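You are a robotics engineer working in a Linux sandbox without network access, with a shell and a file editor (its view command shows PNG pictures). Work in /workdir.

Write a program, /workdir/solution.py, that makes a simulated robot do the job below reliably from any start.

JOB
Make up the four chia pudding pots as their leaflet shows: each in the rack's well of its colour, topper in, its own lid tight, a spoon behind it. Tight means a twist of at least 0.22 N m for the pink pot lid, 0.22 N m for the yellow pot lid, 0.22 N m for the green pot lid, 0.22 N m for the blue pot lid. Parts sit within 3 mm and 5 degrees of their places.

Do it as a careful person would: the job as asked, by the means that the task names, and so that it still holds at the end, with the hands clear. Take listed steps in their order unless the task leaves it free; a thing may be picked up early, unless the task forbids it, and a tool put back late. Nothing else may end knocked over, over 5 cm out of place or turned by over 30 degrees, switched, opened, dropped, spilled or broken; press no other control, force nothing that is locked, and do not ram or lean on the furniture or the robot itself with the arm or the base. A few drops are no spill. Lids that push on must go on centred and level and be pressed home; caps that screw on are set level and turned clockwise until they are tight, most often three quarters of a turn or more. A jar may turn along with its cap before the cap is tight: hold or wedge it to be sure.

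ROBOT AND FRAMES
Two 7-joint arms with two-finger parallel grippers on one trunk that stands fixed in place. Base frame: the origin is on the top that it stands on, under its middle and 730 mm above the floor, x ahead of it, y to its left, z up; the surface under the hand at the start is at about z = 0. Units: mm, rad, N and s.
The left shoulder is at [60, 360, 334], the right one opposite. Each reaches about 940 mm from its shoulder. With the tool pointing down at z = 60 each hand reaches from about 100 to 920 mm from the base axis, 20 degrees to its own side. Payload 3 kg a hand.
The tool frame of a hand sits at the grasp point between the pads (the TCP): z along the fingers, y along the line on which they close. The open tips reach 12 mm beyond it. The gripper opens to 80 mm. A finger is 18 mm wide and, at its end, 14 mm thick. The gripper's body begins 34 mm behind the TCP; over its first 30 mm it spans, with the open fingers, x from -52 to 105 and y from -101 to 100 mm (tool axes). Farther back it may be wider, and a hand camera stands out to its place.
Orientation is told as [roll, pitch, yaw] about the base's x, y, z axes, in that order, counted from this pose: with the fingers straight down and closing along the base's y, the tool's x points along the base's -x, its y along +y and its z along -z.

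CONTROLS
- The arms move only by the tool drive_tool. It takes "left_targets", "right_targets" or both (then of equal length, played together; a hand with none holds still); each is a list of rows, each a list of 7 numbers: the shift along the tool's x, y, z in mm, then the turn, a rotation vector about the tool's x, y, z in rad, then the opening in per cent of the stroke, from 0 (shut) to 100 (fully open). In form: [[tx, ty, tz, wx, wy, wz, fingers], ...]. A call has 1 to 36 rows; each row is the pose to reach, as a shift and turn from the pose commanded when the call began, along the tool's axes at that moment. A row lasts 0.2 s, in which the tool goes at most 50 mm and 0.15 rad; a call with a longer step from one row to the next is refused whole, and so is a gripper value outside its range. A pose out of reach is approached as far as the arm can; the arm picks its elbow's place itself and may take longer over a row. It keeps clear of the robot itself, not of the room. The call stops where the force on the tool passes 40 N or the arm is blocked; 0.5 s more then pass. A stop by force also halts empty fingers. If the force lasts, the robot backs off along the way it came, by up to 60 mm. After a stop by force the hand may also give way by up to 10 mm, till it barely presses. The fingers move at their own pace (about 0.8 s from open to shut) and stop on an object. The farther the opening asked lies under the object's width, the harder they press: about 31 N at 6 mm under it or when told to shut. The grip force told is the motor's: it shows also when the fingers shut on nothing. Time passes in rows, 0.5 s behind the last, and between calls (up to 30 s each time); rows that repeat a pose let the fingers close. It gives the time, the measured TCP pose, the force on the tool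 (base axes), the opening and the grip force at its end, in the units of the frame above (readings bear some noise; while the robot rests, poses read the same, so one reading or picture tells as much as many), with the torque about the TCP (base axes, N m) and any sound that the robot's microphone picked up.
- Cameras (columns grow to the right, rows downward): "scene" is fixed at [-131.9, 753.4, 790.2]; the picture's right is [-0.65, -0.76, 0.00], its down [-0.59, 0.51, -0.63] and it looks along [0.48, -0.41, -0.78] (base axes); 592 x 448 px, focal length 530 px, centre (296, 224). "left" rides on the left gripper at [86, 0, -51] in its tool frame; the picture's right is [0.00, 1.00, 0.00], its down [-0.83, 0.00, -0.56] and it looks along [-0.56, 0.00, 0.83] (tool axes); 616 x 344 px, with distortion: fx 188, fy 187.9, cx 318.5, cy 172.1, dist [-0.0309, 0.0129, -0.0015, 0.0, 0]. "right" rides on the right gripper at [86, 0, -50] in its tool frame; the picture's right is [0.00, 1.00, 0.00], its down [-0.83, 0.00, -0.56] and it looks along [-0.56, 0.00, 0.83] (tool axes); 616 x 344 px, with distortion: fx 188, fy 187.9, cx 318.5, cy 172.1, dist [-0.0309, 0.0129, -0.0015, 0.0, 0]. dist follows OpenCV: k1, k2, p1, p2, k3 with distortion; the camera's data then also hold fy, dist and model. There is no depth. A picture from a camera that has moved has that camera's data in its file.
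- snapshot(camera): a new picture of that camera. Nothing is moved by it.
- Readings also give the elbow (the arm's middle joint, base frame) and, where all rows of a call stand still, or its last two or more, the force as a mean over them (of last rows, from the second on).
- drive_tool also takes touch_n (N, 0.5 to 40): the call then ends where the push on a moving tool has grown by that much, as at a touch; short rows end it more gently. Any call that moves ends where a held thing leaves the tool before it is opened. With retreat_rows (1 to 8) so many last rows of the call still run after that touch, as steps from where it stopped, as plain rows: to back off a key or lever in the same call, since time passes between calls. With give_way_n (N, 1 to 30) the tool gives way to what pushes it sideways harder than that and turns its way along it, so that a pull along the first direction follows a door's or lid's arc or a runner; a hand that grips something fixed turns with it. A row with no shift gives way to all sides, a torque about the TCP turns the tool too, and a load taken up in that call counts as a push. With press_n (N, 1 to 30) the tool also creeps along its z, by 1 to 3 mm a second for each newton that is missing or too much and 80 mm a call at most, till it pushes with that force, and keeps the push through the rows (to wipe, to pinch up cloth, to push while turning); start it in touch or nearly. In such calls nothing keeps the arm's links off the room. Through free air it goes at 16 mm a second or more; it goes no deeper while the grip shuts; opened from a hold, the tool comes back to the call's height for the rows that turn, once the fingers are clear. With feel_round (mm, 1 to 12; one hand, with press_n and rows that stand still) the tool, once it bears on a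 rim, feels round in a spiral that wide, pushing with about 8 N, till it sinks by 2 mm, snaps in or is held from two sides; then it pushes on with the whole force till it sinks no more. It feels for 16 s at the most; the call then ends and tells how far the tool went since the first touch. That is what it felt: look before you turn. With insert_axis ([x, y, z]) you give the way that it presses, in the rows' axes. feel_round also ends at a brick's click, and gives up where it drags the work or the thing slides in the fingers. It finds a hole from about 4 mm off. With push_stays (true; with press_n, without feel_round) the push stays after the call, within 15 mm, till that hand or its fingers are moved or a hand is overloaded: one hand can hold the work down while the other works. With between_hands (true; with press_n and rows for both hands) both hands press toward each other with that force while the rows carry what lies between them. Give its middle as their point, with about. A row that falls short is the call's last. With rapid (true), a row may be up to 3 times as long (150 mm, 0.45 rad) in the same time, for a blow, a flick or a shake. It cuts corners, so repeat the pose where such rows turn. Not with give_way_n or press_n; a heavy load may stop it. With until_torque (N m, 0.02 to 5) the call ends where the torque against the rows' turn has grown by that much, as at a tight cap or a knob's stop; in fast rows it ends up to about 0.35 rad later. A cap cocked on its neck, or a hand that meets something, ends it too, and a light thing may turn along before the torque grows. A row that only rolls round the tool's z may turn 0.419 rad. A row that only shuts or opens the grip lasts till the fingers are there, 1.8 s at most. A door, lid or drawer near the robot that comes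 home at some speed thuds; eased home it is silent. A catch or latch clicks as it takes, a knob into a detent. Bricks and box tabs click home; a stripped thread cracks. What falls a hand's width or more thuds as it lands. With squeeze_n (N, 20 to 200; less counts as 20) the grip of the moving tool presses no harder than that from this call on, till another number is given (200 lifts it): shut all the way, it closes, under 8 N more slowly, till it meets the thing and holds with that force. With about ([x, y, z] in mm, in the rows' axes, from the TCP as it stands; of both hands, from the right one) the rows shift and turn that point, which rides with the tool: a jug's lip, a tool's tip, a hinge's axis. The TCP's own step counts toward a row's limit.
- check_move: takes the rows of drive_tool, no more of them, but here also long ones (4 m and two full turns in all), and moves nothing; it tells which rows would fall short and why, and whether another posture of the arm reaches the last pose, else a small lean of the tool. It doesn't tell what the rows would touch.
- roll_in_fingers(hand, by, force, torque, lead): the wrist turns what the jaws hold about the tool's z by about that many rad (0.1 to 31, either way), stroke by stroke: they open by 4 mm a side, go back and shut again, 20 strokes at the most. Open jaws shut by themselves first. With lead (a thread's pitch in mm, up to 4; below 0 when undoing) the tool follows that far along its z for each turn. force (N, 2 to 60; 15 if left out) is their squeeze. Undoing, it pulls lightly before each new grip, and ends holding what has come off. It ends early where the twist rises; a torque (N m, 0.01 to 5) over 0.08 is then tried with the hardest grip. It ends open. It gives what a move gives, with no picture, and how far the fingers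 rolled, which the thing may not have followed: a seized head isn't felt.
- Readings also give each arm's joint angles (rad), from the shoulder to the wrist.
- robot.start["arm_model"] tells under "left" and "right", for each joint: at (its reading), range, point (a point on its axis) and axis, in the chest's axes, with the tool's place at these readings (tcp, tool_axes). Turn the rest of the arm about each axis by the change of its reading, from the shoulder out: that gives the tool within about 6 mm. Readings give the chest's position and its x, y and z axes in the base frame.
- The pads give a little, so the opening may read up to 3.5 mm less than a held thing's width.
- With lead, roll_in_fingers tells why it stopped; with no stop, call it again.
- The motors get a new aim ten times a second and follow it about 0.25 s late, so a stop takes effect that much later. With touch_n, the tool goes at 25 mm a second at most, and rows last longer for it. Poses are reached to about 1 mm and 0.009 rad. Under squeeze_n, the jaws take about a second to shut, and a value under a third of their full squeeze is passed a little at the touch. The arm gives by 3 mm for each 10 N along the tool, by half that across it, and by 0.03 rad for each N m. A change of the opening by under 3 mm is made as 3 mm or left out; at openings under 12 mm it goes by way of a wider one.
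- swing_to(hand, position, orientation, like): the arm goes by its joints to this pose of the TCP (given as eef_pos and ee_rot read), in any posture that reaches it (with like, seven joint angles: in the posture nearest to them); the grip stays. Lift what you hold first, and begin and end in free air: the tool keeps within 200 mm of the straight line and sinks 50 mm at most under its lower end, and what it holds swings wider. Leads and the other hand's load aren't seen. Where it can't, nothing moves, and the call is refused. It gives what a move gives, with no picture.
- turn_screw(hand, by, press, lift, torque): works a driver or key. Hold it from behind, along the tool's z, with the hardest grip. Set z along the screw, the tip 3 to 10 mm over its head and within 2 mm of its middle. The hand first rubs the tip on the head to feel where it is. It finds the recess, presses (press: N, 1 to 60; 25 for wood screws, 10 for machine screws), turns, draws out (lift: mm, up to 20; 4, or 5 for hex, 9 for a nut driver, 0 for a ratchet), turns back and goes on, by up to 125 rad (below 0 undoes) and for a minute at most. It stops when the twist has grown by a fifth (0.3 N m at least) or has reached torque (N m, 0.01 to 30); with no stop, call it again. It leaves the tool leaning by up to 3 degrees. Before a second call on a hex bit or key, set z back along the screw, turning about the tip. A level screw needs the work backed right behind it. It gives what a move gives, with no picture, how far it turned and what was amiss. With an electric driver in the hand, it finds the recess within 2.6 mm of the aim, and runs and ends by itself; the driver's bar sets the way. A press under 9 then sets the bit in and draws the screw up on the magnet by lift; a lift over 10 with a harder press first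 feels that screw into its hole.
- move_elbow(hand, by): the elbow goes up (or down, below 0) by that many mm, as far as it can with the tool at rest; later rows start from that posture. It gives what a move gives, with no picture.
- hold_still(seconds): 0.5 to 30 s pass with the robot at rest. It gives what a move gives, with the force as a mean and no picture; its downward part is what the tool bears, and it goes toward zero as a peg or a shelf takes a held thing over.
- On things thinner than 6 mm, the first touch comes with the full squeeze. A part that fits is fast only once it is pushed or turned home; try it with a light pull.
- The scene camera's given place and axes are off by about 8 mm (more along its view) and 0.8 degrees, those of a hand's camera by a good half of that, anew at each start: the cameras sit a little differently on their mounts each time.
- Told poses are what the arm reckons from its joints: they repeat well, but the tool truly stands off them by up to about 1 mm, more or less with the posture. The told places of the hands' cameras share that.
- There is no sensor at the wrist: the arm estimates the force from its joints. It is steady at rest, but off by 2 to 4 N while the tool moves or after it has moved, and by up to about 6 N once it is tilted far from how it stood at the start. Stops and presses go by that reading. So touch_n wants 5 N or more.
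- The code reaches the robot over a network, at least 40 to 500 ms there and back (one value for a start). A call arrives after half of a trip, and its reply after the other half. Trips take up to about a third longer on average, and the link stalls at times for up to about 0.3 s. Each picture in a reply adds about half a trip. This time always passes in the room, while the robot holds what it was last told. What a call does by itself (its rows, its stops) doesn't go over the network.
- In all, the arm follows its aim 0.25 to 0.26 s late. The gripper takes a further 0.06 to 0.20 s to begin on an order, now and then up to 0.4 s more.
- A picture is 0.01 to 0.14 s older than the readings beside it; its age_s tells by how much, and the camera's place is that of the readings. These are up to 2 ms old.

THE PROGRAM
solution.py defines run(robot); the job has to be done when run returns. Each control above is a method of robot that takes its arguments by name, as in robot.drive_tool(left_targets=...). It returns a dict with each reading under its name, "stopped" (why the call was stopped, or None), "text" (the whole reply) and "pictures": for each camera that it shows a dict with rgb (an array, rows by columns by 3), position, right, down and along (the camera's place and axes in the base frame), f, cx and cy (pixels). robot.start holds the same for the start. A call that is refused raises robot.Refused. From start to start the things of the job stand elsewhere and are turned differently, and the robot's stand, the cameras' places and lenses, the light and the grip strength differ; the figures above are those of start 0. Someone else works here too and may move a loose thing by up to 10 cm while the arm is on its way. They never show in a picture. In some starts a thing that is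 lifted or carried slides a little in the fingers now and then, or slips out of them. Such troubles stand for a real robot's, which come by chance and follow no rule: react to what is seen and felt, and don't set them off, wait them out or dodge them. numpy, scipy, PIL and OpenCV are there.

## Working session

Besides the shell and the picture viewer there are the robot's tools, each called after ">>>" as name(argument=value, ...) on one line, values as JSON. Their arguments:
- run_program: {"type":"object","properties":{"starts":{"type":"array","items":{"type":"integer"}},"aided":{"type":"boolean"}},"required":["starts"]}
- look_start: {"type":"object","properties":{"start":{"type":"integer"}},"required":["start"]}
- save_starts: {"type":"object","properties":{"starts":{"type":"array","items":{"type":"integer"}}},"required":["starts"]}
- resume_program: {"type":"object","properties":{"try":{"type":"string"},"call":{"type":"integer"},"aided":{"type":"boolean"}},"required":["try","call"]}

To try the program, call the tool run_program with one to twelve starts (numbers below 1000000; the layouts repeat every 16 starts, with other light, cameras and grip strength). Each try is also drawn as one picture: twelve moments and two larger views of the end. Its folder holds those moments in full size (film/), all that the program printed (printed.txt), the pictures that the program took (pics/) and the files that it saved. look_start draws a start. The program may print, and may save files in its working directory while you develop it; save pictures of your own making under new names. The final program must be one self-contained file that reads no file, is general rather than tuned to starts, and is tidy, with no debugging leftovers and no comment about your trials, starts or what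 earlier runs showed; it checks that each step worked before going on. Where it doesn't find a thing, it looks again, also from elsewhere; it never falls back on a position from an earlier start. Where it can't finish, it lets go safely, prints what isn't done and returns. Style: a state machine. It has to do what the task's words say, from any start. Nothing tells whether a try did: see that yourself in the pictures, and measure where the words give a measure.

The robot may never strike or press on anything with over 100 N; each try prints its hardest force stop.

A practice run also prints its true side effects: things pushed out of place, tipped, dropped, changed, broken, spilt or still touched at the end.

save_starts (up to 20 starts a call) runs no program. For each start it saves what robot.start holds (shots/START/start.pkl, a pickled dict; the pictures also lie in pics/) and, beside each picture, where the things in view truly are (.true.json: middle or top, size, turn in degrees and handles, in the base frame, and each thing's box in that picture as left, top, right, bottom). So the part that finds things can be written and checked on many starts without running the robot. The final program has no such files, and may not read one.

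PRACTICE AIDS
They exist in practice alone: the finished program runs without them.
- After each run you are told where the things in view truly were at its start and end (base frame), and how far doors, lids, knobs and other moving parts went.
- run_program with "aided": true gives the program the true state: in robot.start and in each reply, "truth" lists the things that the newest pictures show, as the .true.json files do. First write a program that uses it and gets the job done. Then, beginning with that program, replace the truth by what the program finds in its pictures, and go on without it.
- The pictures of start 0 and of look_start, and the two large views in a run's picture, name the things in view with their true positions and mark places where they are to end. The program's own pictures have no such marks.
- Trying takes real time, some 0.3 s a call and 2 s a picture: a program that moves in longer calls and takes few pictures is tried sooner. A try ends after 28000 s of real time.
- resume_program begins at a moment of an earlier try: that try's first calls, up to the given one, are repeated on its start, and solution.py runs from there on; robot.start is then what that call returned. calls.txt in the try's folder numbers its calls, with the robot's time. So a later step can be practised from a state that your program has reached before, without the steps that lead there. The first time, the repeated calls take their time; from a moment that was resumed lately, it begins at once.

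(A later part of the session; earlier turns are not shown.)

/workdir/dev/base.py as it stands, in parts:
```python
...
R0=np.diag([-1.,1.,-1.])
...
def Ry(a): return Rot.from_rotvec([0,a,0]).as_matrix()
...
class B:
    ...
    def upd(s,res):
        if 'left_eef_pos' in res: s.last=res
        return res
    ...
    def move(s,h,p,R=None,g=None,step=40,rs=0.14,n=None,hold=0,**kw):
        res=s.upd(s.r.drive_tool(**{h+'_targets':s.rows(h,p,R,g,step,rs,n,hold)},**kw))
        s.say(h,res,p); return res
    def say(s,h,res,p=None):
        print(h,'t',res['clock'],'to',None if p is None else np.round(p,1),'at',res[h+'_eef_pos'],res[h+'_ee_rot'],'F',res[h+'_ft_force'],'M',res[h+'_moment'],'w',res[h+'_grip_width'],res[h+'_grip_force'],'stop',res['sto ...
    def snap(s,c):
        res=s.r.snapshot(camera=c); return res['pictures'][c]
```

View /workdir/v/a.png

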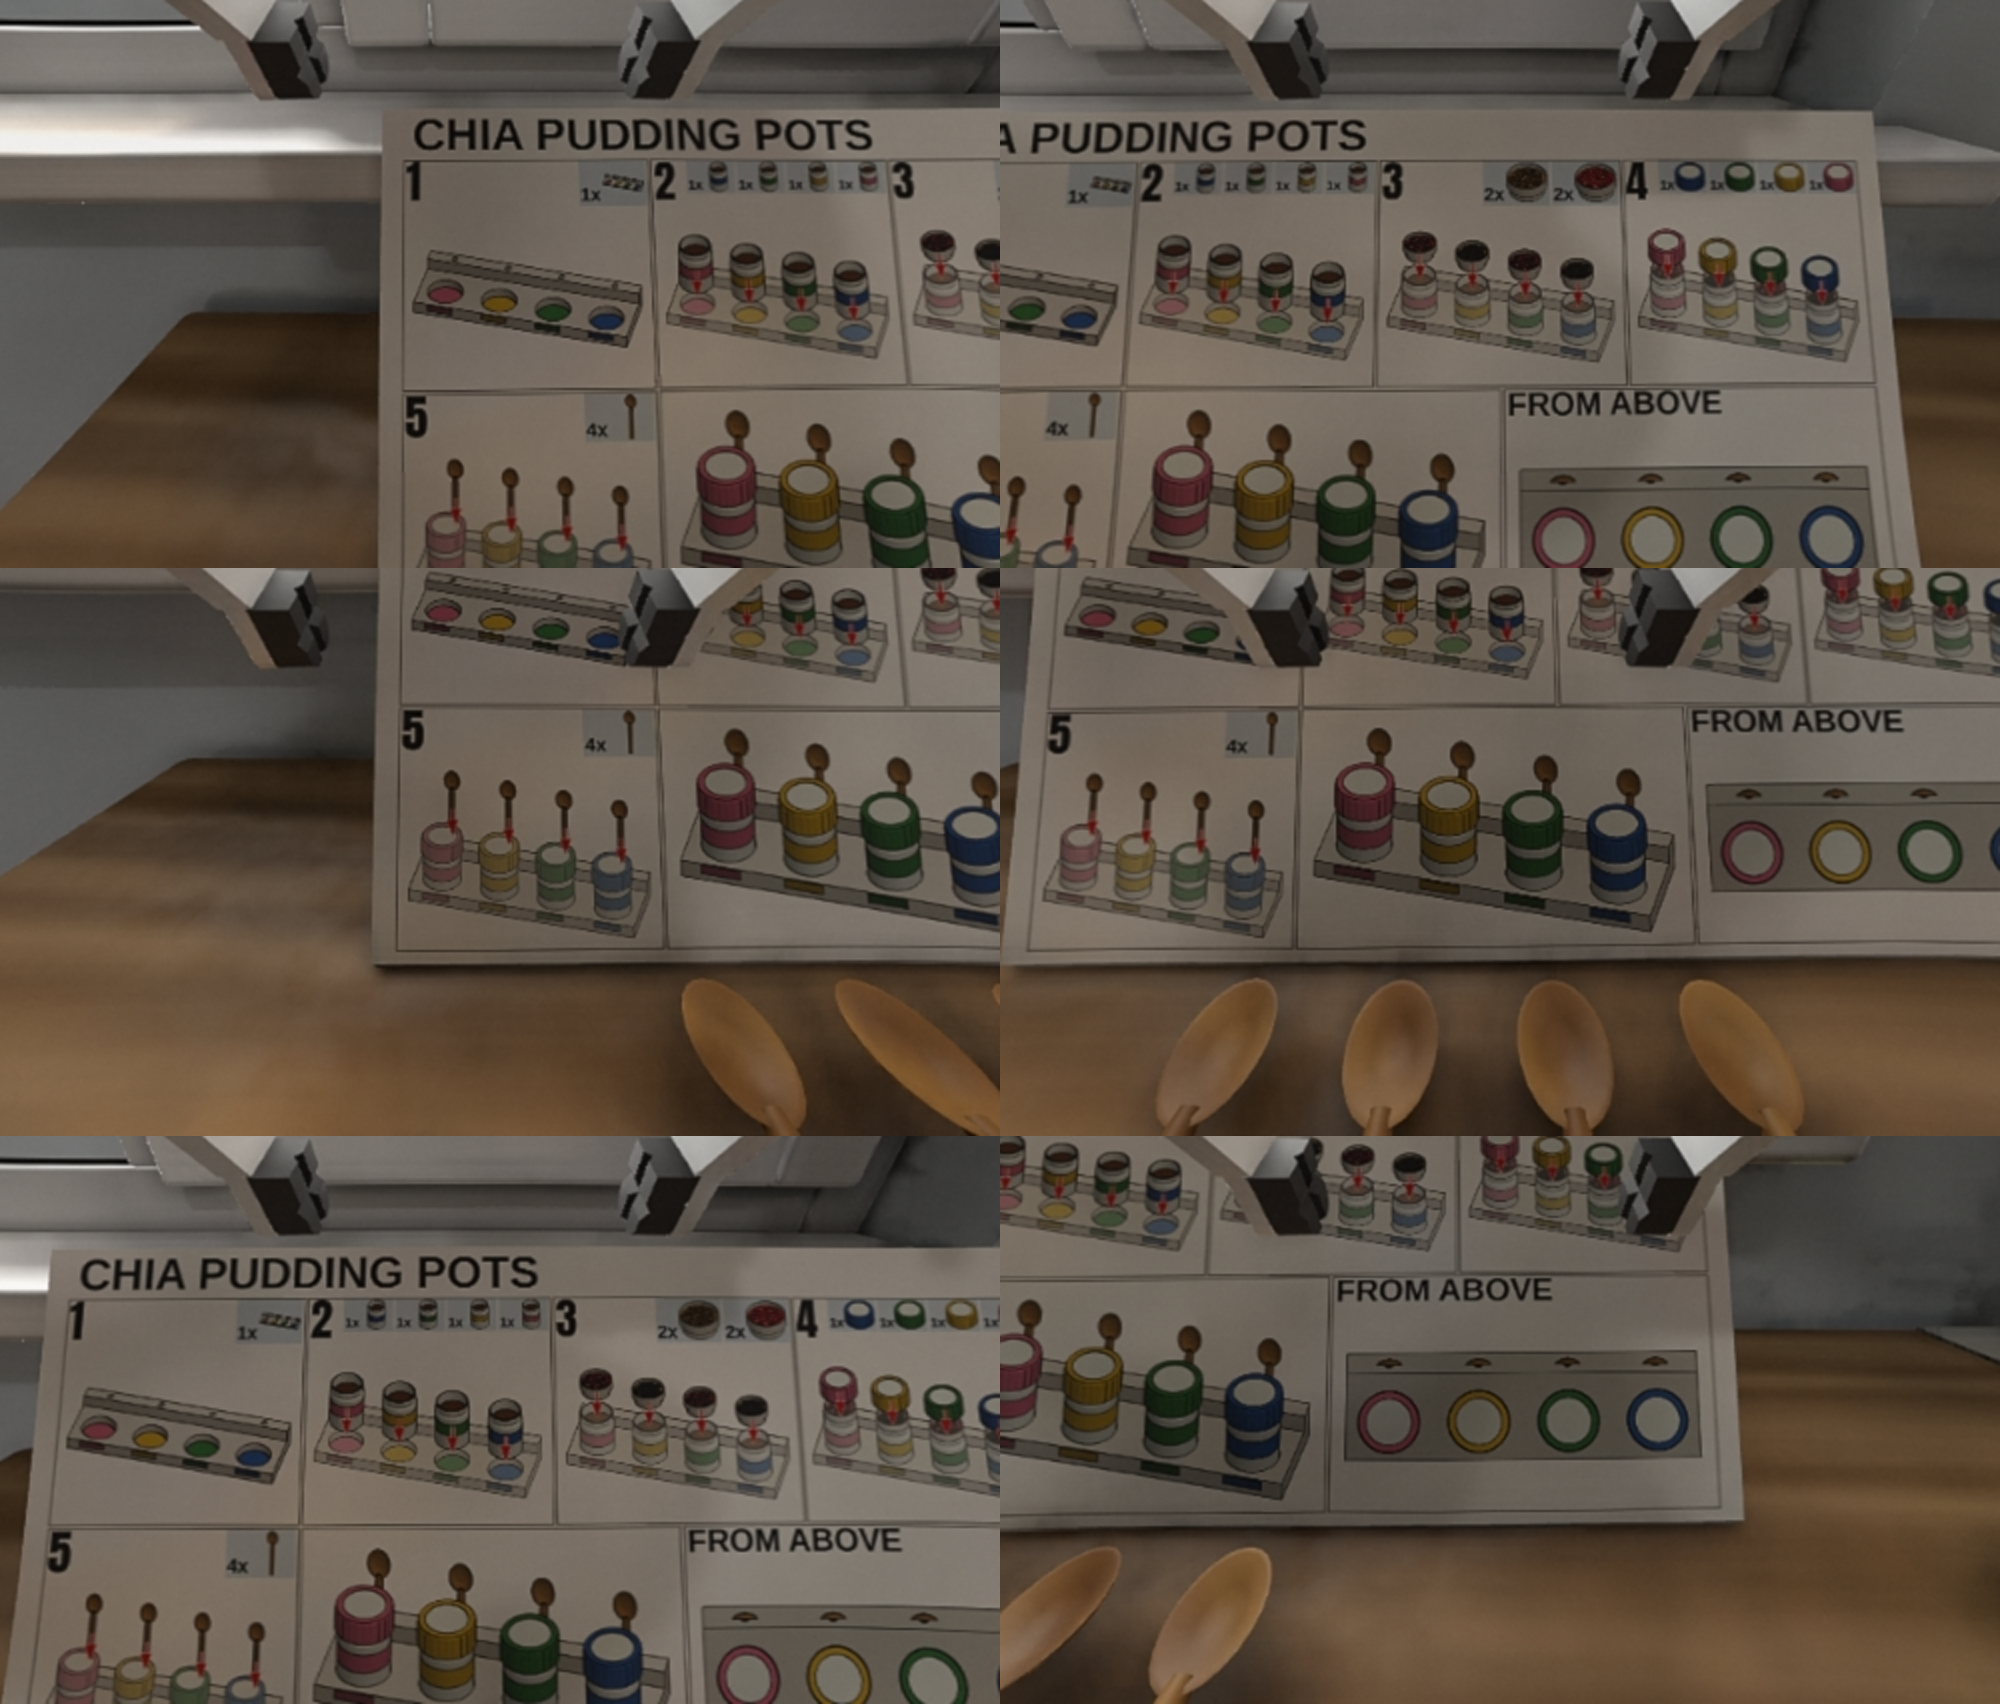

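```bash
cd /workdir; python3 - <<'E'
import cv2,glob,numpy as np
fs=sorted(glob.glob('runs/003_start0/pics/*left.png'))[2:]
def g(i): return np.clip(cv2.imread(fs[i])[::-1,::-1].astype(float)*2,0,255).astype(np.uint8)
a=cv2.resize(g(5)[140:270,50:430],None,fx=4,fy=4,interpolation=cv2.INTER_CUBIC)
b=cv2.resize(g(2)[130:260,120:500],None,fx=4,fy=4,interpolation=cv2.INTER_CUBIC)
cv2.imwrite('v/a.png',np.vstack([a,b]))
E
cat > dev/kin.py <<'E'
import numpy as np, pickle
from scipy.spatial.transform import Rotation as Rot
from scipy.optimize import least_squares
st=pickle.load(open('/workdir/shots/0/start.pkl','rb'))
def fk(m,q,chest=np.array([0,0,334.])):
    R=np.eye(3); t=np.zeros(3); P=[]
    for i in range(7):
        p=np.array(m['point'][i]); P.append(R@p+t+chest)
        Ri=Rot.from_rotvec(np.array(m['axis'][i])*(q[i]-m['at'][i])).as_matrix()
        t=R@(p-Ri@p)+t; R=R@Ri
    return R@np.array(m['tcp'])+t+chest, R@np.array(m['tool_axes']).T, np.array(P)
if __name__=='__main__':
    for h in ['left','right']:
        m=st['arm_model'][h]
        print(h); p,R,P=fk(m,np.zeros(7)); print(p.round(1),R.round(3),P.round(1))
        for i in range(7):
            q=np.zeros(7); q[i]=.1; print(i,Rot.from_matrix(fk(m,q)[1]@R.T).as_rotvec().round(3))
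E
python3 dev/kin.py; python3 - <<'E'
import pickle
for s in range(16):
    st=pickle.load(open(f'/workdir/shots/{s}/start.pkl','rb'))
    print(s,st['chest position'],st['arm_model']['left']['point'][0],st['arm_model']['right']['point'][0],[ (round(st['pictures'][c]['f'],1),st['pictures'][c]['cx'],st['pictures'][c]['cy'],st['pictures'][c].get('dist'),st['pictures'][c]['rgb'].shape) for c in ['left','right']])
    import numpy as np
    from scipy.spatial.transform import Rotation as Rot
    for h in ['left','right']:
        R=Rot.from_euler('xyz',st[h+'_ee_rot']).as_matrix()@np.diag([-1.,1,-1]); c=st['pictures'][h]
        print('    ',(R.T@(np.array(c['position'])-st[h+'_eef_pos'])).round(1),(R.T@np.array(c['along'])).round(3),(R.T@np.array(c['right'])).round(3))
E
```

```text
left
[ -27.9  360.  1241.1] [[ 1. -0. -0.]
 [ 0.  1. -0.]
 [ 0.  0.  1.]] [[  60.   360.   334. ]
 [  60.   360.   334. ]
 [  60.   360.   650. ]
 [ 142.5  360.   650.1]
 [  60.   360.  1034.1]
 [  60.   360.  1034.1]
 [ -27.9  359.9 1141.1]]
0 [ 0.  -0.  -0.1]
1 [-0.   0.1 -0. ]
2 [ 0.  -0.  -0.1]
3 [-0.   0.1 -0. ]
4 [ 0.  -0.  -0.1]
5 [-0.   0.1 -0. ]
6 [ 0.   0.  -0.1]
right
[ -28. -360. 1241.] [[ 1.  0. -0.]
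 [-0.  1.  0.]
 [ 0. -0.  1.]] [[  60.  -360.   334. ]
 [  60.  -360.   334. ]
 [  60.  -360.   650.1]
 [ 142.6 -360.   650. ]
 [  60.  -359.9 1033.9]
 [  60.  -359.9 1033.9]
 [ -28.  -360.  1141. ]]
0 [-0.  -0.   0.1]
1 [ 0.   0.1 -0. ]
2 [ 0.  -0.   0.1]
3 [0.  0.1 0. ]
4 [0.  0.  0.1]
5 [ 0.   0.1 -0. ]
6 [-0.   0.   0.1]
0 [0.1, -0.0, 334.1] [60.0, 360.0, 0.0] [60.0, -360.0, 0.0] [(188.0, 318.5, 172.1, array([-0.0309,  0.0129, -0.0015,  0.    ,  0.    ]), (344, 616, 3)), (188.0, 318.5, 172.1, array([-0.0309,  0.0129, -0.0015,  0.    ,  0.    ]), (344, 616, 3))]
     [ 85.9  -0.2 -51.6] [-0.562 -0.     0.827] [-0.001  1.    -0.001]
     [ 87.6   0.7 -50.3] [-0.562 -0.     0.827] [-0.001  1.     0.   ]
1 [-0.1, 0.1, 333.9] [60.0, 360.0, 0.0] [60.0, -360.0, 0.0] [(188.0, 318.5, 172.1, array([-0.0309,  0.0129, -0.0015,  0.    ,  0.    ]), (344, 616, 3)), (188.0, 318.5, 172.1, array([-0.0309,  0.0129, -0.0015,  0.    ,  0.    ]), (344, 616, 3))]
     [ 86.2   0.4 -51.4] [-0.563  0.001  0.827] [-0.     1.    -0.001]
     [ 86.3  -1.6 -50.7] [-0.563  0.     0.826] [-0.  1. -0.]
2 [-0.1, -0.0, 334.1] [60.0, 360.0, 0.0] [60.0, -360.0, 0.0] [(188.0, 318.5, 172.1, array([-0.0309,  0.0129, -0.0015,  0.    ,  0.    ]), (344, 616, 3)), (188.0, 318.5, 172.1, array([-0.0309,  0.0129, -0.0015,  0.    ,  0.    ]), (344, 616, 3))]
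     [ 84.7   0.3 -49.7] [-0.562 -0.001  0.827] [-0.001  1.     0.001]
     [ 87.1  -0.6 -50.4] [-0.561 -0.002  0.828] [-0.002  1.     0.001]
3 [-0.0, 0.0, 334.0] [60.0, 360.0, 0.0] [60.0, -360.0, 0.0] [(188.0, 318.5, 172.1, array([-0.0309,  0.0129, -0.0015,  0.    ,  0.    ]), (344, 616, 3)), (188.0, 318.5, 172.1, array([-0.0309,  0.0129, -0.0015,  0.    ,  0.    ]), (344, 616, 3))]
     [ 86.6  -0.3 -51.6] [-0.563  0.     0.826] [-0.001  1.    -0.001]
     [ 85.1   0.6 -50.3] [-0.563  0.     0.826] [-0.001  1.    -0.001]
4 [-0.1, 0.0, 334.2] [60.0, 360.0, 0.0] [60.0, -360.0, 0.0] [(188.0, 318.5, 172.1, array([-0.0309,  0.0129, -0.0015,  0.    ,  0.    ]), (344, 616, 3)), (188.0, 318.5, 172.1, array([-0.0309,  0.0129, -0.0015,  0.    ,  0.    ]), (344, 616, 3))]
     [ 86.7   0.3 -51.3] [-0.562 -0.     0.827] [-0.001  1.     0.   ]
     [ 85.   -0.1 -50.2] [-0.562 -0.     0.827] [-0.  1. -0.]
5 [0.1, -0.0, 334.1] [60.0, 360.0, 0.0] [60.0, -360.0, 0.0] [(188.0, 318.5, 172.1, array([-0.0309,  0.0129, -0.0015,  0.    ,  0.    ]), (344, 616, 3)), (188.0, 318.5, 172.1, array([-0.0309,  0.0129, -0.0015,  0.    ,  0.    ]), (344, 616, 3))]
     [ 86.5   0.4 -51.3] [-0.562  0.001  0.827] [0.002 1.    0.001]
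     [ 85.6  -0.8 -50.3] [-0.562  0.001  0.827] [0.002 1.    0.   ]
6 [-0.1, -0.1, 333.8] [60.0, 360.0, 0.0] [60.0, -360.0, 0.0] [(188.0, 318.5, 172.1, array([-0.0309,  0.0129, -0.0015,  0.    ,  0.    ]), (344, 616, 3)), (188.0, 318.5, 172.1, array([-0.0309,  0.0129, -0.0015,  0.    ,  0.    ]), (344, 616, 3))]
     [ 85.6  -0.6 -50.2] [-0.561  0.002  0.828] [ 0.001  1.    -0.002]
     [ 85.6   1.2 -50.4] [-0.561  0.001  0.828] [-0.     1.    -0.001]
7 [0.0, 0.2, 334.0] [60.0, 360.0, 0.0] [60.0, -360.0, 0.0] [(188.0, 318.5, 172.1, array([-0.0309,  0.0129, -0.0015,  0.    ,  0.    ]), (344, 616, 3)), (188.0, 318.5, 172.1, array([-0.0309,  0.0129, -0.0015,  0.    ,  0.    ]), (344, 616, 3))]
     [ 86.4  -0.3 -51.2] [-0.561 -0.     0.828] [-0.001  1.    -0.   ]
     [ 86.4   1.2 -50.2] [-0.562 -0.     0.827] [-0.001  1.    -0.   ]
8 [-0.1, -0.0, 334.0] [60.0, 360.0, 0.0] [60.0, -360.0, 0.0] [(188.0, 318.5, 172.1, array([-0.0309,  0.0129, -0.0015,  0.    ,  0.    ]), (344, 616, 3)), (188.0, 318.5, 172.1, array([-0.0309,  0.0129, -0.0015,  0.    ,  0.    ]), (344, 616, 3))]
     [ 86.1   0.4 -51.4] [-0.563 -0.001  0.827] [-0.001  1.     0.   ]
     [ 87.1  -1.2 -50.6] [-0.561 -0.     0.828] [-0.  1.  0.]
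9 [-0.0, -0.0, 333.9] [60.0, 360.0, 0.0] [60.0, -360.0, 0.0] [(188.0, 318.5, 172.1, array([-0.0309,  0.0129, -0.0015,  0.    ,  0.    ]), (344, 616, 3)), (188.0, 318.5, 172.1, array([-0.0309,  0.0129, -0.0015,  0.    ,  0.    ]), (344, 616, 3))]
     [ 82.9   0.3 -46.7] [-0.564  0.     0.826] [ 0.  1. -0.]
     [ 87.3  -0.7 -50.5] [-0.563 -0.     0.826] [-0.002  1.    -0.001]
10 [-0.1, -0.0, 334.0] [60.0, 360.0, 0.0] [60.0, -360.0, 0.0] [(188.0, 318.5, 172.1, array([-0.0309,  0.0129, -0.0015,  0.    ,  0.    ]), (344, 616, 3)), (188.0, 318.5, 172.1, array([-0.0309,  0.0129, -0.0015,  0.    ,  0.    ]), (344, 616, 3))]
     [ 86.2   0.5 -51.2] [-0.561 -0.001  0.828] [-0.002  1.     0.   ]
     [ 86.5  -1.1 -50.5] [-0.561 -0.001  0.828] [-0.002  1.    -0.   ]
11 [-0.2, -0.0, 333.9] [60.0, 360.0, 0.0] [60.0, -360.0, 0.0] [(188.0, 318.5, 172.1, array([-0.0309,  0.0129, -0.0015,  0.    ,  0.    ]), (344, 616, 3)), (188.0, 318.5, 172.1, array([-0.0309,  0.0129, -0.0015,  0.    ,  0.    ]), (344, 616, 3))]
     [ 85.7   0.2 -51.6] [-0.563 -0.     0.827] [-0.001  1.     0.   ]
     [ 87.7  -0.9 -50.3] [-0.563 -0.001  0.826] [-0.001  1.     0.   ]
12 [-0.2, 0.1, 334.0] [60.0, 360.0, 0.0] [60.0, -360.0, 0.0] [(188.0, 318.5, 172.1, array([-0.0309,  0.0129, -0.0015,  0.    ,  0.    ]), (344, 616, 3)), (188.0, 318.5, 172.1, array([-0.0309,  0.0129, -0.0015,  0.    ,  0.    ]), (344, 616, 3))]
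     [ 86.6  -0.5 -51.1] [-0.564  0.001  0.826] [0.002 1.    0.001]
     [ 85.5   1.1 -50.4] [-0.563  0.001  0.827] [ 0.  1. -0.]
13 [0.0, 0.1, 334.1] [60.0, 360.0, 0.0] [60.0, -360.0, 0.0] [(188.0, 318.5, 172.1, array([-0.0309,  0.0129, -0.0015,  0.    ,  0.    ]), (344, 616, 3)), (188.0, 318.5, 172.1, array([-0.0309,  0.0129, -0.0015,  0.    ,  0.    ]), (344, 616, 3))]
     [ 86.5  -0.4 -51.5] [-0.562 -0.     0.827] [0.    1.    0.001]
     [ 85.3   0.6 -50.3] [-0.562  0.     0.827] [0. 1. 0.]
14 [0.1, 0.1, 334.1] [60.0, 360.0, 0.0] [60.0, -360.0, 0.0] [(188.0, 318.5, 172.1, array([-0.0309,  0.0129, -0.0015,  0.    ,  0.    ]), (344, 616, 3)), (188.0, 318.5, 172.1, array([-0.0309,  0.0129, -0.0015,  0.    ,  0.    ]), (344, 616, 3))]
     [ 86.5  -0.1 -51.3] [-0.562  0.001  0.827] [-0.001  1.    -0.002]
     [ 85.2   0.2 -50.4] [-0.561  0.     0.828] [ 0.     1.    -0.001]
15 [0.0, 0.0, 334.0] [60.0, 360.0, 0.0] [60.0, -360.0, 0.0] [(188.0, 318.5, 172.1, array([-0.0309,  0.0129, -0.0015,  0.    ,  0.    ]), (344, 616, 3)), (188.0, 318.5, 172.1, array([-0.0309,  0.0129, -0.0015,  0.    ,  0.    ]), (344, 616, 3))]
     [ 86.5  -0.3 -51.5] [-0.562 -0.     0.827] [-0.001  1.    -0.   ]
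     [ 85.9   1.1 -50.6] [-0.562  0.001  0.827] [ 0.     1.    -0.001]
```

View /workdir/v/a.png

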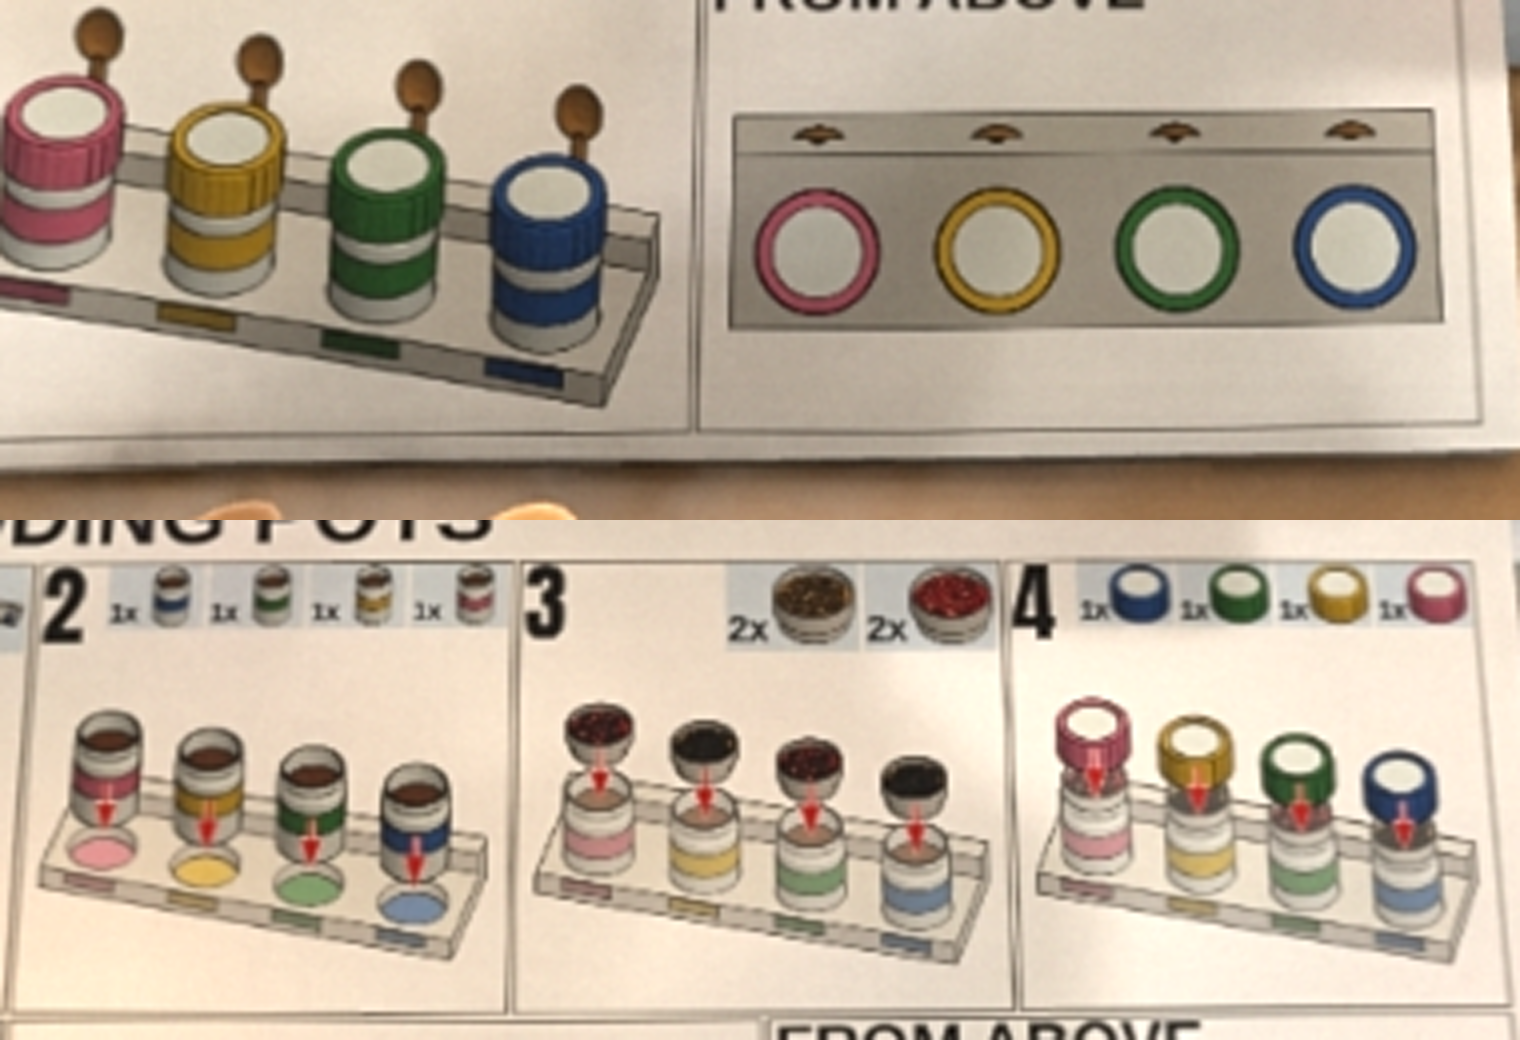

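```bash
cd /workdir; cat dev/base.py - > solution.py <<'E'
def run(robot):
    b=B(robot)
    b.move('left',[380,560,330],R0)
    h='right'
    b.move(h,[400,100,200],R0)
    print('small steps')
    for d in [[.5,0,0],[.5,0,0],[.5,0,0],[-.5,0,0],[-.5,0,0],[0,.5,0],[0,.5,0],[0,-.5,0],[0,0,.5],[0,0,.5],[0,0,-.5],[0,0,0],[0,0,0],[20,0,0],[-20,0,0],[0,20,0],[0,-20,0],[0,0,20],[0,0,-20]]:
        r=b.upd(robot.drive_tool(right_targets=[d+[0,0,0,100]])); b.say(h,r,d)
    for w in [[.005,0,0],[.005,0,0],[-.005,0,0],[0,.005,0],[0,.005,0],[0,-.005,0],[0,0,.005],[0,0,-.005]]:
        r=b.upd(robot.drive_tool(right_targets=[[0,0,0]+w+[100]])); b.say(h,r,np.array(w)*1000)
    b.say(h,b.upd(robot.hold_still(seconds=2)))
    Rd=Ry(math.radians(34))@R0
    def view(p,dist,R):
        al=R@np.array([-.562,0,.827]); cam=R@np.array([86,0,-51.])
        b.move(h,np.array(p)-al*dist-cam,R); b.snap(h)
    view([323,250,20],330,Ry(math.radians(20))@R0)
    view([323,164,20],200,Rd)
    view([308,121,20],160,R0)
    view([323,11,20],170,R0)
    view([429,97,70],160,R0)
    view([506,-87,20],160,R0)
    b.move(h,[450,100,180],R0)
    view([460,250,20],160,R0)
    view([460,250,20],220,Ry(math.radians(20))@R0)
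    b.move(h,[450,100,200],R0)
E
```

```text
(no output)
```

>>> run_program(starts=[0])

```text
start 0: the program ran to its end; ended at 62 s after 48 calls; force stops 0; side effects: none; picture: runs/004_start0/film.png
truly, at the start (base frame, mm): white pot rack middle [323.0, 250.0, 20.0], turned -90.0 degrees; pink pudding pot middle [370.0, -64.0, 39.0], turned -104.0 degrees; bamboo spoon middle [471.0, 319.0, 20.0], turned 90.0 degrees; yellow pudding pot middle [442.0, 415.0, 39.0], turned -78.0 degrees; granola topper middle [213.0, 480.0, 13.0], turned -117.0 degrees; bamboo spoon middle [471.0, 273.0, 20.0], turned 90.0 degrees; green pudding pot middle [310.0, 547.0, 39.0], turned 106.0 degrees; strawberry topper middle [345.0, 470.0, 13.0], turned -93.0 degrees; bamboo spoon middle [471.0, 227.0, 20.0], turned 90.0 degrees; blue pudding pot middle [429.0, 97.0, 39.0], turned -107.0 degrees; granola topper middle [323.0, 11.0, 13.0], turned -89.0 degrees; bamboo spoon middle [471.0, 181.0, 20.0], turned 90.0 degrees; pink pot lid middle [100.0, 504.0, 14.0], turned -139.0 degrees; green pot lid middle [506.0, -87.0, 14.0], turned 72.0 degrees; blue pot lid middle [460.0, 560.0, 14.0], turned -71.0 degrees; grey spoon comb middle [455.0, 250.0, 10.0], turned -90.0 degrees
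truly, at the end (base frame, mm): white pot rack middle [323.0, 250.0, 20.0], turned -90.0 degrees; pink pudding pot middle [370.0, -64.0, 39.0], turned -104.0 degrees; bamboo spoon middle [471.0, 319.0, 20.0], turned 90.0 degrees; yellow pudding pot middle [442.0, 415.0, 39.0], turned -78.0 degrees; granola topper middle [213.0, 480.0, 13.0], turned -117.0 degrees; bamboo spoon middle [471.0, 273.0, 20.0], turned 90.0 degrees; green pudding pot middle [310.0, 547.0, 39.0], turned 106.0 degrees; strawberry topper middle [345.0, 470.0, 13.0], turned -93.0 degrees; bamboo spoon middle [471.0, 227.0, 20.0], turned 90.0 degrees; blue pudding pot middle [429.0, 97.0, 39.0], turned -107.0 degrees; granola topper middle [323.0, 11.0, 13.0], turned -89.0 degrees; bamboo spoon middle [471.0, 181.0, 20.0], turned 90.0 degrees; pink pot lid middle [100.0, 504.0, 14.0], turned -139.0 degrees; green pot lid middle [506.0, -87.0, 14.0], turned 72.0 degrees; blue pot lid middle [460.0, 560.0, 14.0], turned -71.0 degrees; grey spoon comb middle [455.0, 250.0, 10.0], turned -90.0 degrees
005, -0.007] F [-1.1, -1.6, -0.8] M [0.02, 0.14, 0.1] w 79.9 0.1 stop None q [0.754, 0.25, 0.185, 2.112, -0.065, 0.798, 0.988] []
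right t 35.6 to [ 0.  0. -5.] at [399.3, 100.5, 199.1] [-0.01, 0.005, 0.0] F [-0.7, -2.3, -0.7] M [0.08, 0.17, 0.11] w 79.9 0.0 stop None q [0.754, 0.25, 0.187, 2.112, -0.066, 0.798, 0.983] []
right t 38.5 to None at [399.3, 100.5, 199.1] [-0.01, 0.005, 0.0] F [-0.6, -2.3, -0.8] M [0.09, 0.19, 0.11] w 79.9 0.1 stop None q [0.754, 0.25, 0.187, 2.112, -0.066, 0.798, 0.983] []
right t 40.4 to [305.4 250.  262.5] at [304.6, 249.8, 263.4] [0.0, 0.349, 0.0] F [0.2, 0.6, -2.3] M [0.15, 0.13, 0.14] w 79.9 0.2 stop None q [0.84, 0.506, 0.328, 1.562, 0.168, 1.25, 1.075] []
right t 42.9 to [365.1 164.  129.6] at [365.4, 165.3, 129.6] [0.009, 0.595, 0.009] F [1.2, 0.0, -2.5] M [0.11, 0.35, 0.03] w 79.9 0.0 stop None q [0.644, 0.667, 0.318, 1.681, 0.295, 1.203, 0.768] []
right t 45.6 to [304.1 121.  101.3] at [304.6, 120.6, 101.2] [-0.002, -0.002, -0.003] F [-1.0, -1.6, -0.6] M [0.17, -0.06, 0.07] w 79.9 0.1 stop None q [0.949, 0.365, 0.143, 2.258, -0.106, 0.525, 1.18] []
right t 47.7 to [313.5  11.  109.6] at [313.1, 10.7, 110.4] [0.002, -0.002, -0.003] F [-1.9, -1.3, -0.4] M [0.27, -0.05, 0.09] w 79.9 0.0 stop None q [0.827, 0.152, 0.136, 2.573, -0.052, 0.417, 1.012] []
right t 50.0 to [425.1  97.  151.3] at [425.5, 97.7, 150.5] [-0.005, 0.002, -0.004] F [-1.1, -1.0, 0.8] M [0.25, -0.18, 0.08] w 79.9 0.0 stop None q [0.789, 0.367, 0.11, 2.082, -0.065, 0.702, 0.944] []
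right t 52.7 to [502.1 -87.  101.3] at [502.2, -86.9, 100.3] [0.003, 0.0, 0.009] F [-0.7, -1.1, 0.6] M [0.16, -0.17, 0.17] w 79.9 0.1 stop None q [0.515, 0.323, 0.037, 2.33, -0.019, 0.487, 0.559] []
right t 55.4 to [450 100 180] at [450.5, 100.3, 180.1] [-0.005, -0.002, -0.007] F [-0.5, -0.7, -0.3] M [0.22, -0.01, 0.26] w 79.9 0.1 stop None q [0.794, 0.356, 0.079, 2.005, -0.045, 0.785, 0.906] []
right t 57.4 to [456.1 250.  101.3] at [455.8, 250.5, 102.2] [0.002, 0.005, 0.007] F [-1.4, -1.2, 0.3] M [0.22, -0.21, 0.03] w 79.9 0.0 stop None q [0.922, 0.833, 0.094, 1.419, -0.082, 0.894, 1.03] []
right t 59.5 to [469.4 250.  155.9] at [469.0, 250.0, 156.3] [-0.002, 0.342, 0.0] F [-0.6, 1.1, -1.0] M [-0.08, -0.03, 0.0] w 79.9 0.1 stop None q [0.789, 0.96, 0.213, 1.04, 0.101, 1.363, 0.899] []
right t 62.0 to [450 100 200] at [449.7, 99.3, 199.0] [0.01, 0.002, -0.002] F [0.1, -0.3, 0.2] M [-0.09, 0.2, 0.05] w 79.9 0.1 stop None q [0.744, 0.319, 0.129, 2.009, -0.044, 0.81, 0.897] []
```

```bash
cd /workdir; cut -c1-230 runs/004_start0/printed.txt | head -34; python3 - <<'E'
import cv2,glob,numpy as np
fs=sorted(glob.glob('runs/004_start0/pics/*right.png'))[1:]
ims=[cv2.resize(cv2.imread(f)[::-1,::-1],None,fx=1.6,fy=1.6,interpolation=cv2.INTER_CUBIC) for f in fs]
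ims=[(255*(i/255.)**0.7).astype(np.uint8) for i in ims]
cv2.imwrite('v/a.png',np.vstack([np.hstack(ims[i:i+2]) for i in range(0,8,2)]))
E
```

```text
left t 1.9 to [380 560 330] at [379.6, 560.3, 330.0] [-0.002, 0.002, -0.005] F [0.2, -1.0, -0.6] M [-0.04, 0.09, 0.0] w 79.9 0.0 stop None q [-0.335, -0.538, -0.209, 2.594, -0.12, 1.08, -0.463] []
right t 4.8 to [400 100 200] at [400.0, 99.5, 199.8] [0.0, 0.0, 0.0] F [-1.0, -1.4, 1.3] M [0.21, -0.04, 0.18] w 79.9 0.0 stop None q [0.757, 0.243, 0.182, 2.122, -0.061, 0.782, 0.976] []
small steps
right t 6.6 to [0.5 0.  0. ] at [399.2, 100.4, 200.1] [0.0, 0.0, 0.0] F [-0.9, -1.2, 1.2] M [0.21, -0.03, 0.19] w 79.9 0.0 stop None q [0.759, 0.243, 0.182, 2.121, -0.061, 0.784, 0.979] []
right t 7.7 to [0.5 0.  0. ] at [399.3, 100.3, 200.0] [0.0, 0.0, 0.0] F [-0.8, -1.2, 1.2] M [0.21, -0.01, 0.19] w 79.9 0.2 stop None q [0.759, 0.243, 0.182, 2.121, -0.061, 0.784, 0.979] []
right t 8.8 to [0.5 0.  0. ] at [398.6, 99.7, 200.0] [0.0, 0.0, 0.0] F [-0.5, -1.4, 1.0] M [0.26, -0.01, 0.2] w 79.9 0.0 stop None q [0.757, 0.239, 0.182, 2.126, -0.061, 0.782, 0.977] []
right t 9.9 to [-0.5  0.   0. ] at [398.6, 99.7, 200.0] [0.0, 0.0, 0.0] F [-0.6, -1.4, 0.9] M [0.25, 0.0, 0.2] w 79.9 0.1 stop None q [0.757, 0.241, 0.182, 2.126, -0.061, 0.782, 0.977] []
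right t 11.1 to [-0.5  0.   0. ] at [399.1, 100.3, 199.9] [0.0, 0.0, 0.0] F [-0.8, -1.8, 1.1] M [0.21, -0.04, 0.17] w 79.9 0.0 stop None q [0.759, 0.243, 0.182, 2.121, -0.061, 0.784, 0.979] []
right t 12.2 to [0.  0.5 0. ] at [399.1, 100.2, 200.0] [0.0, 0.0, 0.0] F [-0.8, -1.6, 1.1] M [0.19, -0.04, 0.17] w 79.9 0.0 stop None q [0.759, 0.243, 0.182, 2.121, -0.061, 0.784, 0.979] []
right t 13.3 to [0.  0.5 0. ] at [399.8, 101.1, 199.9] [0.0, 0.0, 0.0] F [-1.1, -1.9, 1.1] M [0.21, -0.11, 0.15] w 79.9 0.0 stop None q [0.759, 0.244, 0.182, 2.117, -0.063, 0.784, 0.979] []
right t 14.4 to [ 0.  -0.5  0. ] at [399.7, 101.1, 200.1] [0.0, 0.0, 0.0] F [-1.1, -1.8, 1.2] M [0.21, -0.1, 0.15] w 79.9 0.1 stop None q [0.759, 0.244, 0.182, 2.119, -0.061, 0.784, 0.979] []
right t 15.5 to [0.  0.  0.5] at [399.7, 101.0, 200.1] [0.0, 0.0, 0.0] F [-0.9, -1.6, 1.2] M [0.18, -0.09, 0.14] w 79.9 0.1 stop None q [0.759, 0.244, 0.182, 2.119, -0.061, 0.784, 0.979] []
right t 16.6 to [0.  0.  0.5] at [399.7, 100.8, 199.0] [0.0, 0.0, 0.0] F [-1.0, -0.8, 0.7] M [0.13, -0.04, 0.15] w 79.9 0.1 stop None q [0.759, 0.246, 0.182, 2.119, -0.063, 0.782, 0.979] []
right t 17.7 to [ 0.   0.  -0.5] at [399.7, 100.9, 199.2] [0.0, 0.0, 0.0] F [-1.0, -0.9, 0.8] M [0.13, -0.05, 0.15] w 79.9 0.0 stop None q [0.759, 0.246, 0.182, 2.119, -0.063, 0.782, 0.979] []
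right t 18.8 to [0 0 0] at [399.7, 100.8, 199.2] [0.0, 0.0, 0.0] F [-0.9, -0.8, 0.8] M [0.13, -0.04, 0.16] w 79.9 0.2 stop None q [0.759, 0.246, 0.182, 2.119, -0.063, 0.782, 0.979] []
right t 19.9 to [0 0 0] at [399.7, 100.9, 199.2] [0.0, 0.0, 0.0] F [-1.0, -0.7, 0.7] M [0.11, -0.06, 0.16] w 79.9 0.0 stop None q [0.759, 0.246, 0.182, 2.119, -0.063, 0.782, 0.979] []
right t 21.0 to [20  0  0] at [379.8, 100.0, 199.1] [0.0, -0.002, -0.002] F [-1.3, -1.2, 0.6] M [0.3, -0.14, 0.06] w 79.9 0.0 stop None q [0.773, 0.215, 0.194, 2.166, -0.059, 0.766, 1.007] []
right t 22.1 to [-20   0   0] at [399.9, 100.6, 199.3] [0.0, 0.002, 0.0] F [-0.5, -1.0, 0.1] M [-0.11, 0.1, 0.18] w 79.9 0.0 stop None q [0.756, 0.246, 0.183, 2.119, -0.061, 0.784, 0.977] []
right t 23.2 to [ 0 20  0] at [400.0, 120.5, 199.6] [-0.002, 0.0, -0.002] F [-0.4, -0.9, 0.5] M [0.08, 0.03, 0.04] w 79.9 0.1 stop None q [0.773, 0.288, 0.188, 2.056, -0.073, 0.806, 1.007] []
right t 24.4 to [  0 -20   0] at [399.0, 100.7, 199.9] [0.002, -0.002, 0.0] F [-1.0, -1.3, 0.4] M [0.23, 0.11, 0.07] w 79.9 0.1 stop None q [0.756, 0.243, 0.185, 2.122, -0.063, 0.78, 0.979] []
right t 25.5 to [ 0  0 20] at [399.3, 100.9, 179.7] [0.0, 0.0, 0.0] F [-1.1, -1.0, 0.0] M [0.17, -0.05, 0.2] w 79.9 0.0 stop None q [0.757, 0.279, 0.182, 2.129, -0.073, 0.738, 0.988] []
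right t 26.6 to [  0   0 -20] at [398.9, 100.6, 199.4] [0.0, 0.0, 0.0] F [-0.3, -0.5, 0.1] M [0.0, 0.31, -0.01] w 79.9 0.0 stop None q [0.754, 0.244, 0.187, 2.122, -0.065, 0.78, 0.981] []
right t 27.7 to [5. 0. 0.] at [398.8, 100.7, 199.2] [0.0, 0.0, 0.0] F [-0.2, -0.4, 0.2] M [0.0, 0.33, -0.02] w 79.9 0.0 stop None q [0.754, 0.244, 0.187, 2.121, -0.065, 0.782, 0.981] []
right t 28.8 to [5. 0. 0.] at [399.3, 100.3, 199.3] [-0.012, 0.0, 0.0] F [-0.6, -1.2, 0.2] M [0.04, 0.3, 0.02] w 79.9 0.0 stop None q [0.757, 0.248, 0.185, 2.114, -0.073, 0.796, 0.988] []
right t 30.1 to [-5.  0.  0.] at [399.3, 100.2, 199.2] [-0.002, 0.0, 0.0] F [-0.8, -1.0, 0.1] M [0.1, 0.23, 0.06] w 79.9 0.1 stop None q [0.754, 0.244, 0.187, 2.121, -0.066, 0.784, 0.981] []
right t 31.2 to [0. 5. 0.] at [399.2, 100.4, 199.2] [-0.003, 0.0, 0.0] F [-0.7, -1.5, -0.5] M [0.1, 0.19, 0.07] w 79.9 0.1 stop None q [0.754, 0.246, 0.187, 2.119, -0.068, 0.785, 0.983] []
right t 32.3 to [0. 5. 0.] at [399.4, 100.3, 199.2] [-0.006, 0.012, 0.0] F [-0.5, -1.3, -1.3] M [0.04, 0.2, 0.07] w 79.9 0.0 stop None q [0.75, 0.25, 0.188, 2.112, -0.056, 0.798, 0.972] []
right t 33.4 to [ 0. -5.  0.] at [399.3, 100.4, 199.2] [-0.006, 0.012, 0.0] F [-0.4, -1.4, -1.4] M [0.04, 0.21, 0.08] w 79.9 0.0 stop None q [0.75, 0.25, 0.188, 2.112, -0.056, 0.796, 0.972] []
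right t 34.5 to [0. 0. 5.] at [399.2, 100.5, 199.2] [-0.011, 0.005, -0.007] F [-1.1, -1.6, -0.8] M [0.02, 0.14, 0.1] w 79.9 0.1 stop None q [0.754, 0.25, 0.185, 2.112, -0.065, 0.798, 0.988] []
right t 35.6 to [ 0.  0. -5.] at [399.3, 100.5, 199.1] [-0.01, 0.005, 0.0] F [-0.7, -2.3, -0.7] M [0.08, 0.17, 0.11] w 79.9 0.0 stop None q [0.754, 0.25, 0.187, 2.112, -0.066, 0.798, 0.983] []
right t 38.5 to None at [399.3, 100.5, 199.1] [-0.01, 0.005, 0.0] F [-0.6, -2.3, -0.8] M [0.09, 0.19, 0.11] w 79.9 0.1 stop None q [0.754, 0.25, 0.187, 2.112, -0.066, 0.798, 0.983] []
right t 40.4 to [305.4 250.  262.5] at [304.6, 249.8, 263.4] [0.0, 0.349, 0.0] F [0.2, 0.6, -2.3] M [0.15, 0.13, 0.14] w 79.9 0.2 stop None q [0.84, 0.506, 0.328, 1.562, 0.168, 1.25, 1.075] []
right t 42.9 to [365.1 164.  129.6] at [365.4, 165.3, 129.6] [0.009, 0.595, 0.009] F [1.2, 0.0, -2.5] M [0.11, 0.35, 0.03] w 79.9 0.0 stop None q [0.644, 0.667, 0.318, 1.681, 0.295, 1.203, 0.768] []
right t 45.6 to [304.1 121.  101.3] at [304.6, 120.6, 101.2] [-0.002, -0.002, -0.003] F [-1.0, -1.6, -0.6] M [0.17, -0.06, 0.07] w 79.9 0.1 stop None q [0.949, 0.365, 0.143, 2.258, -0.106, 0.525, 1.18] []
```

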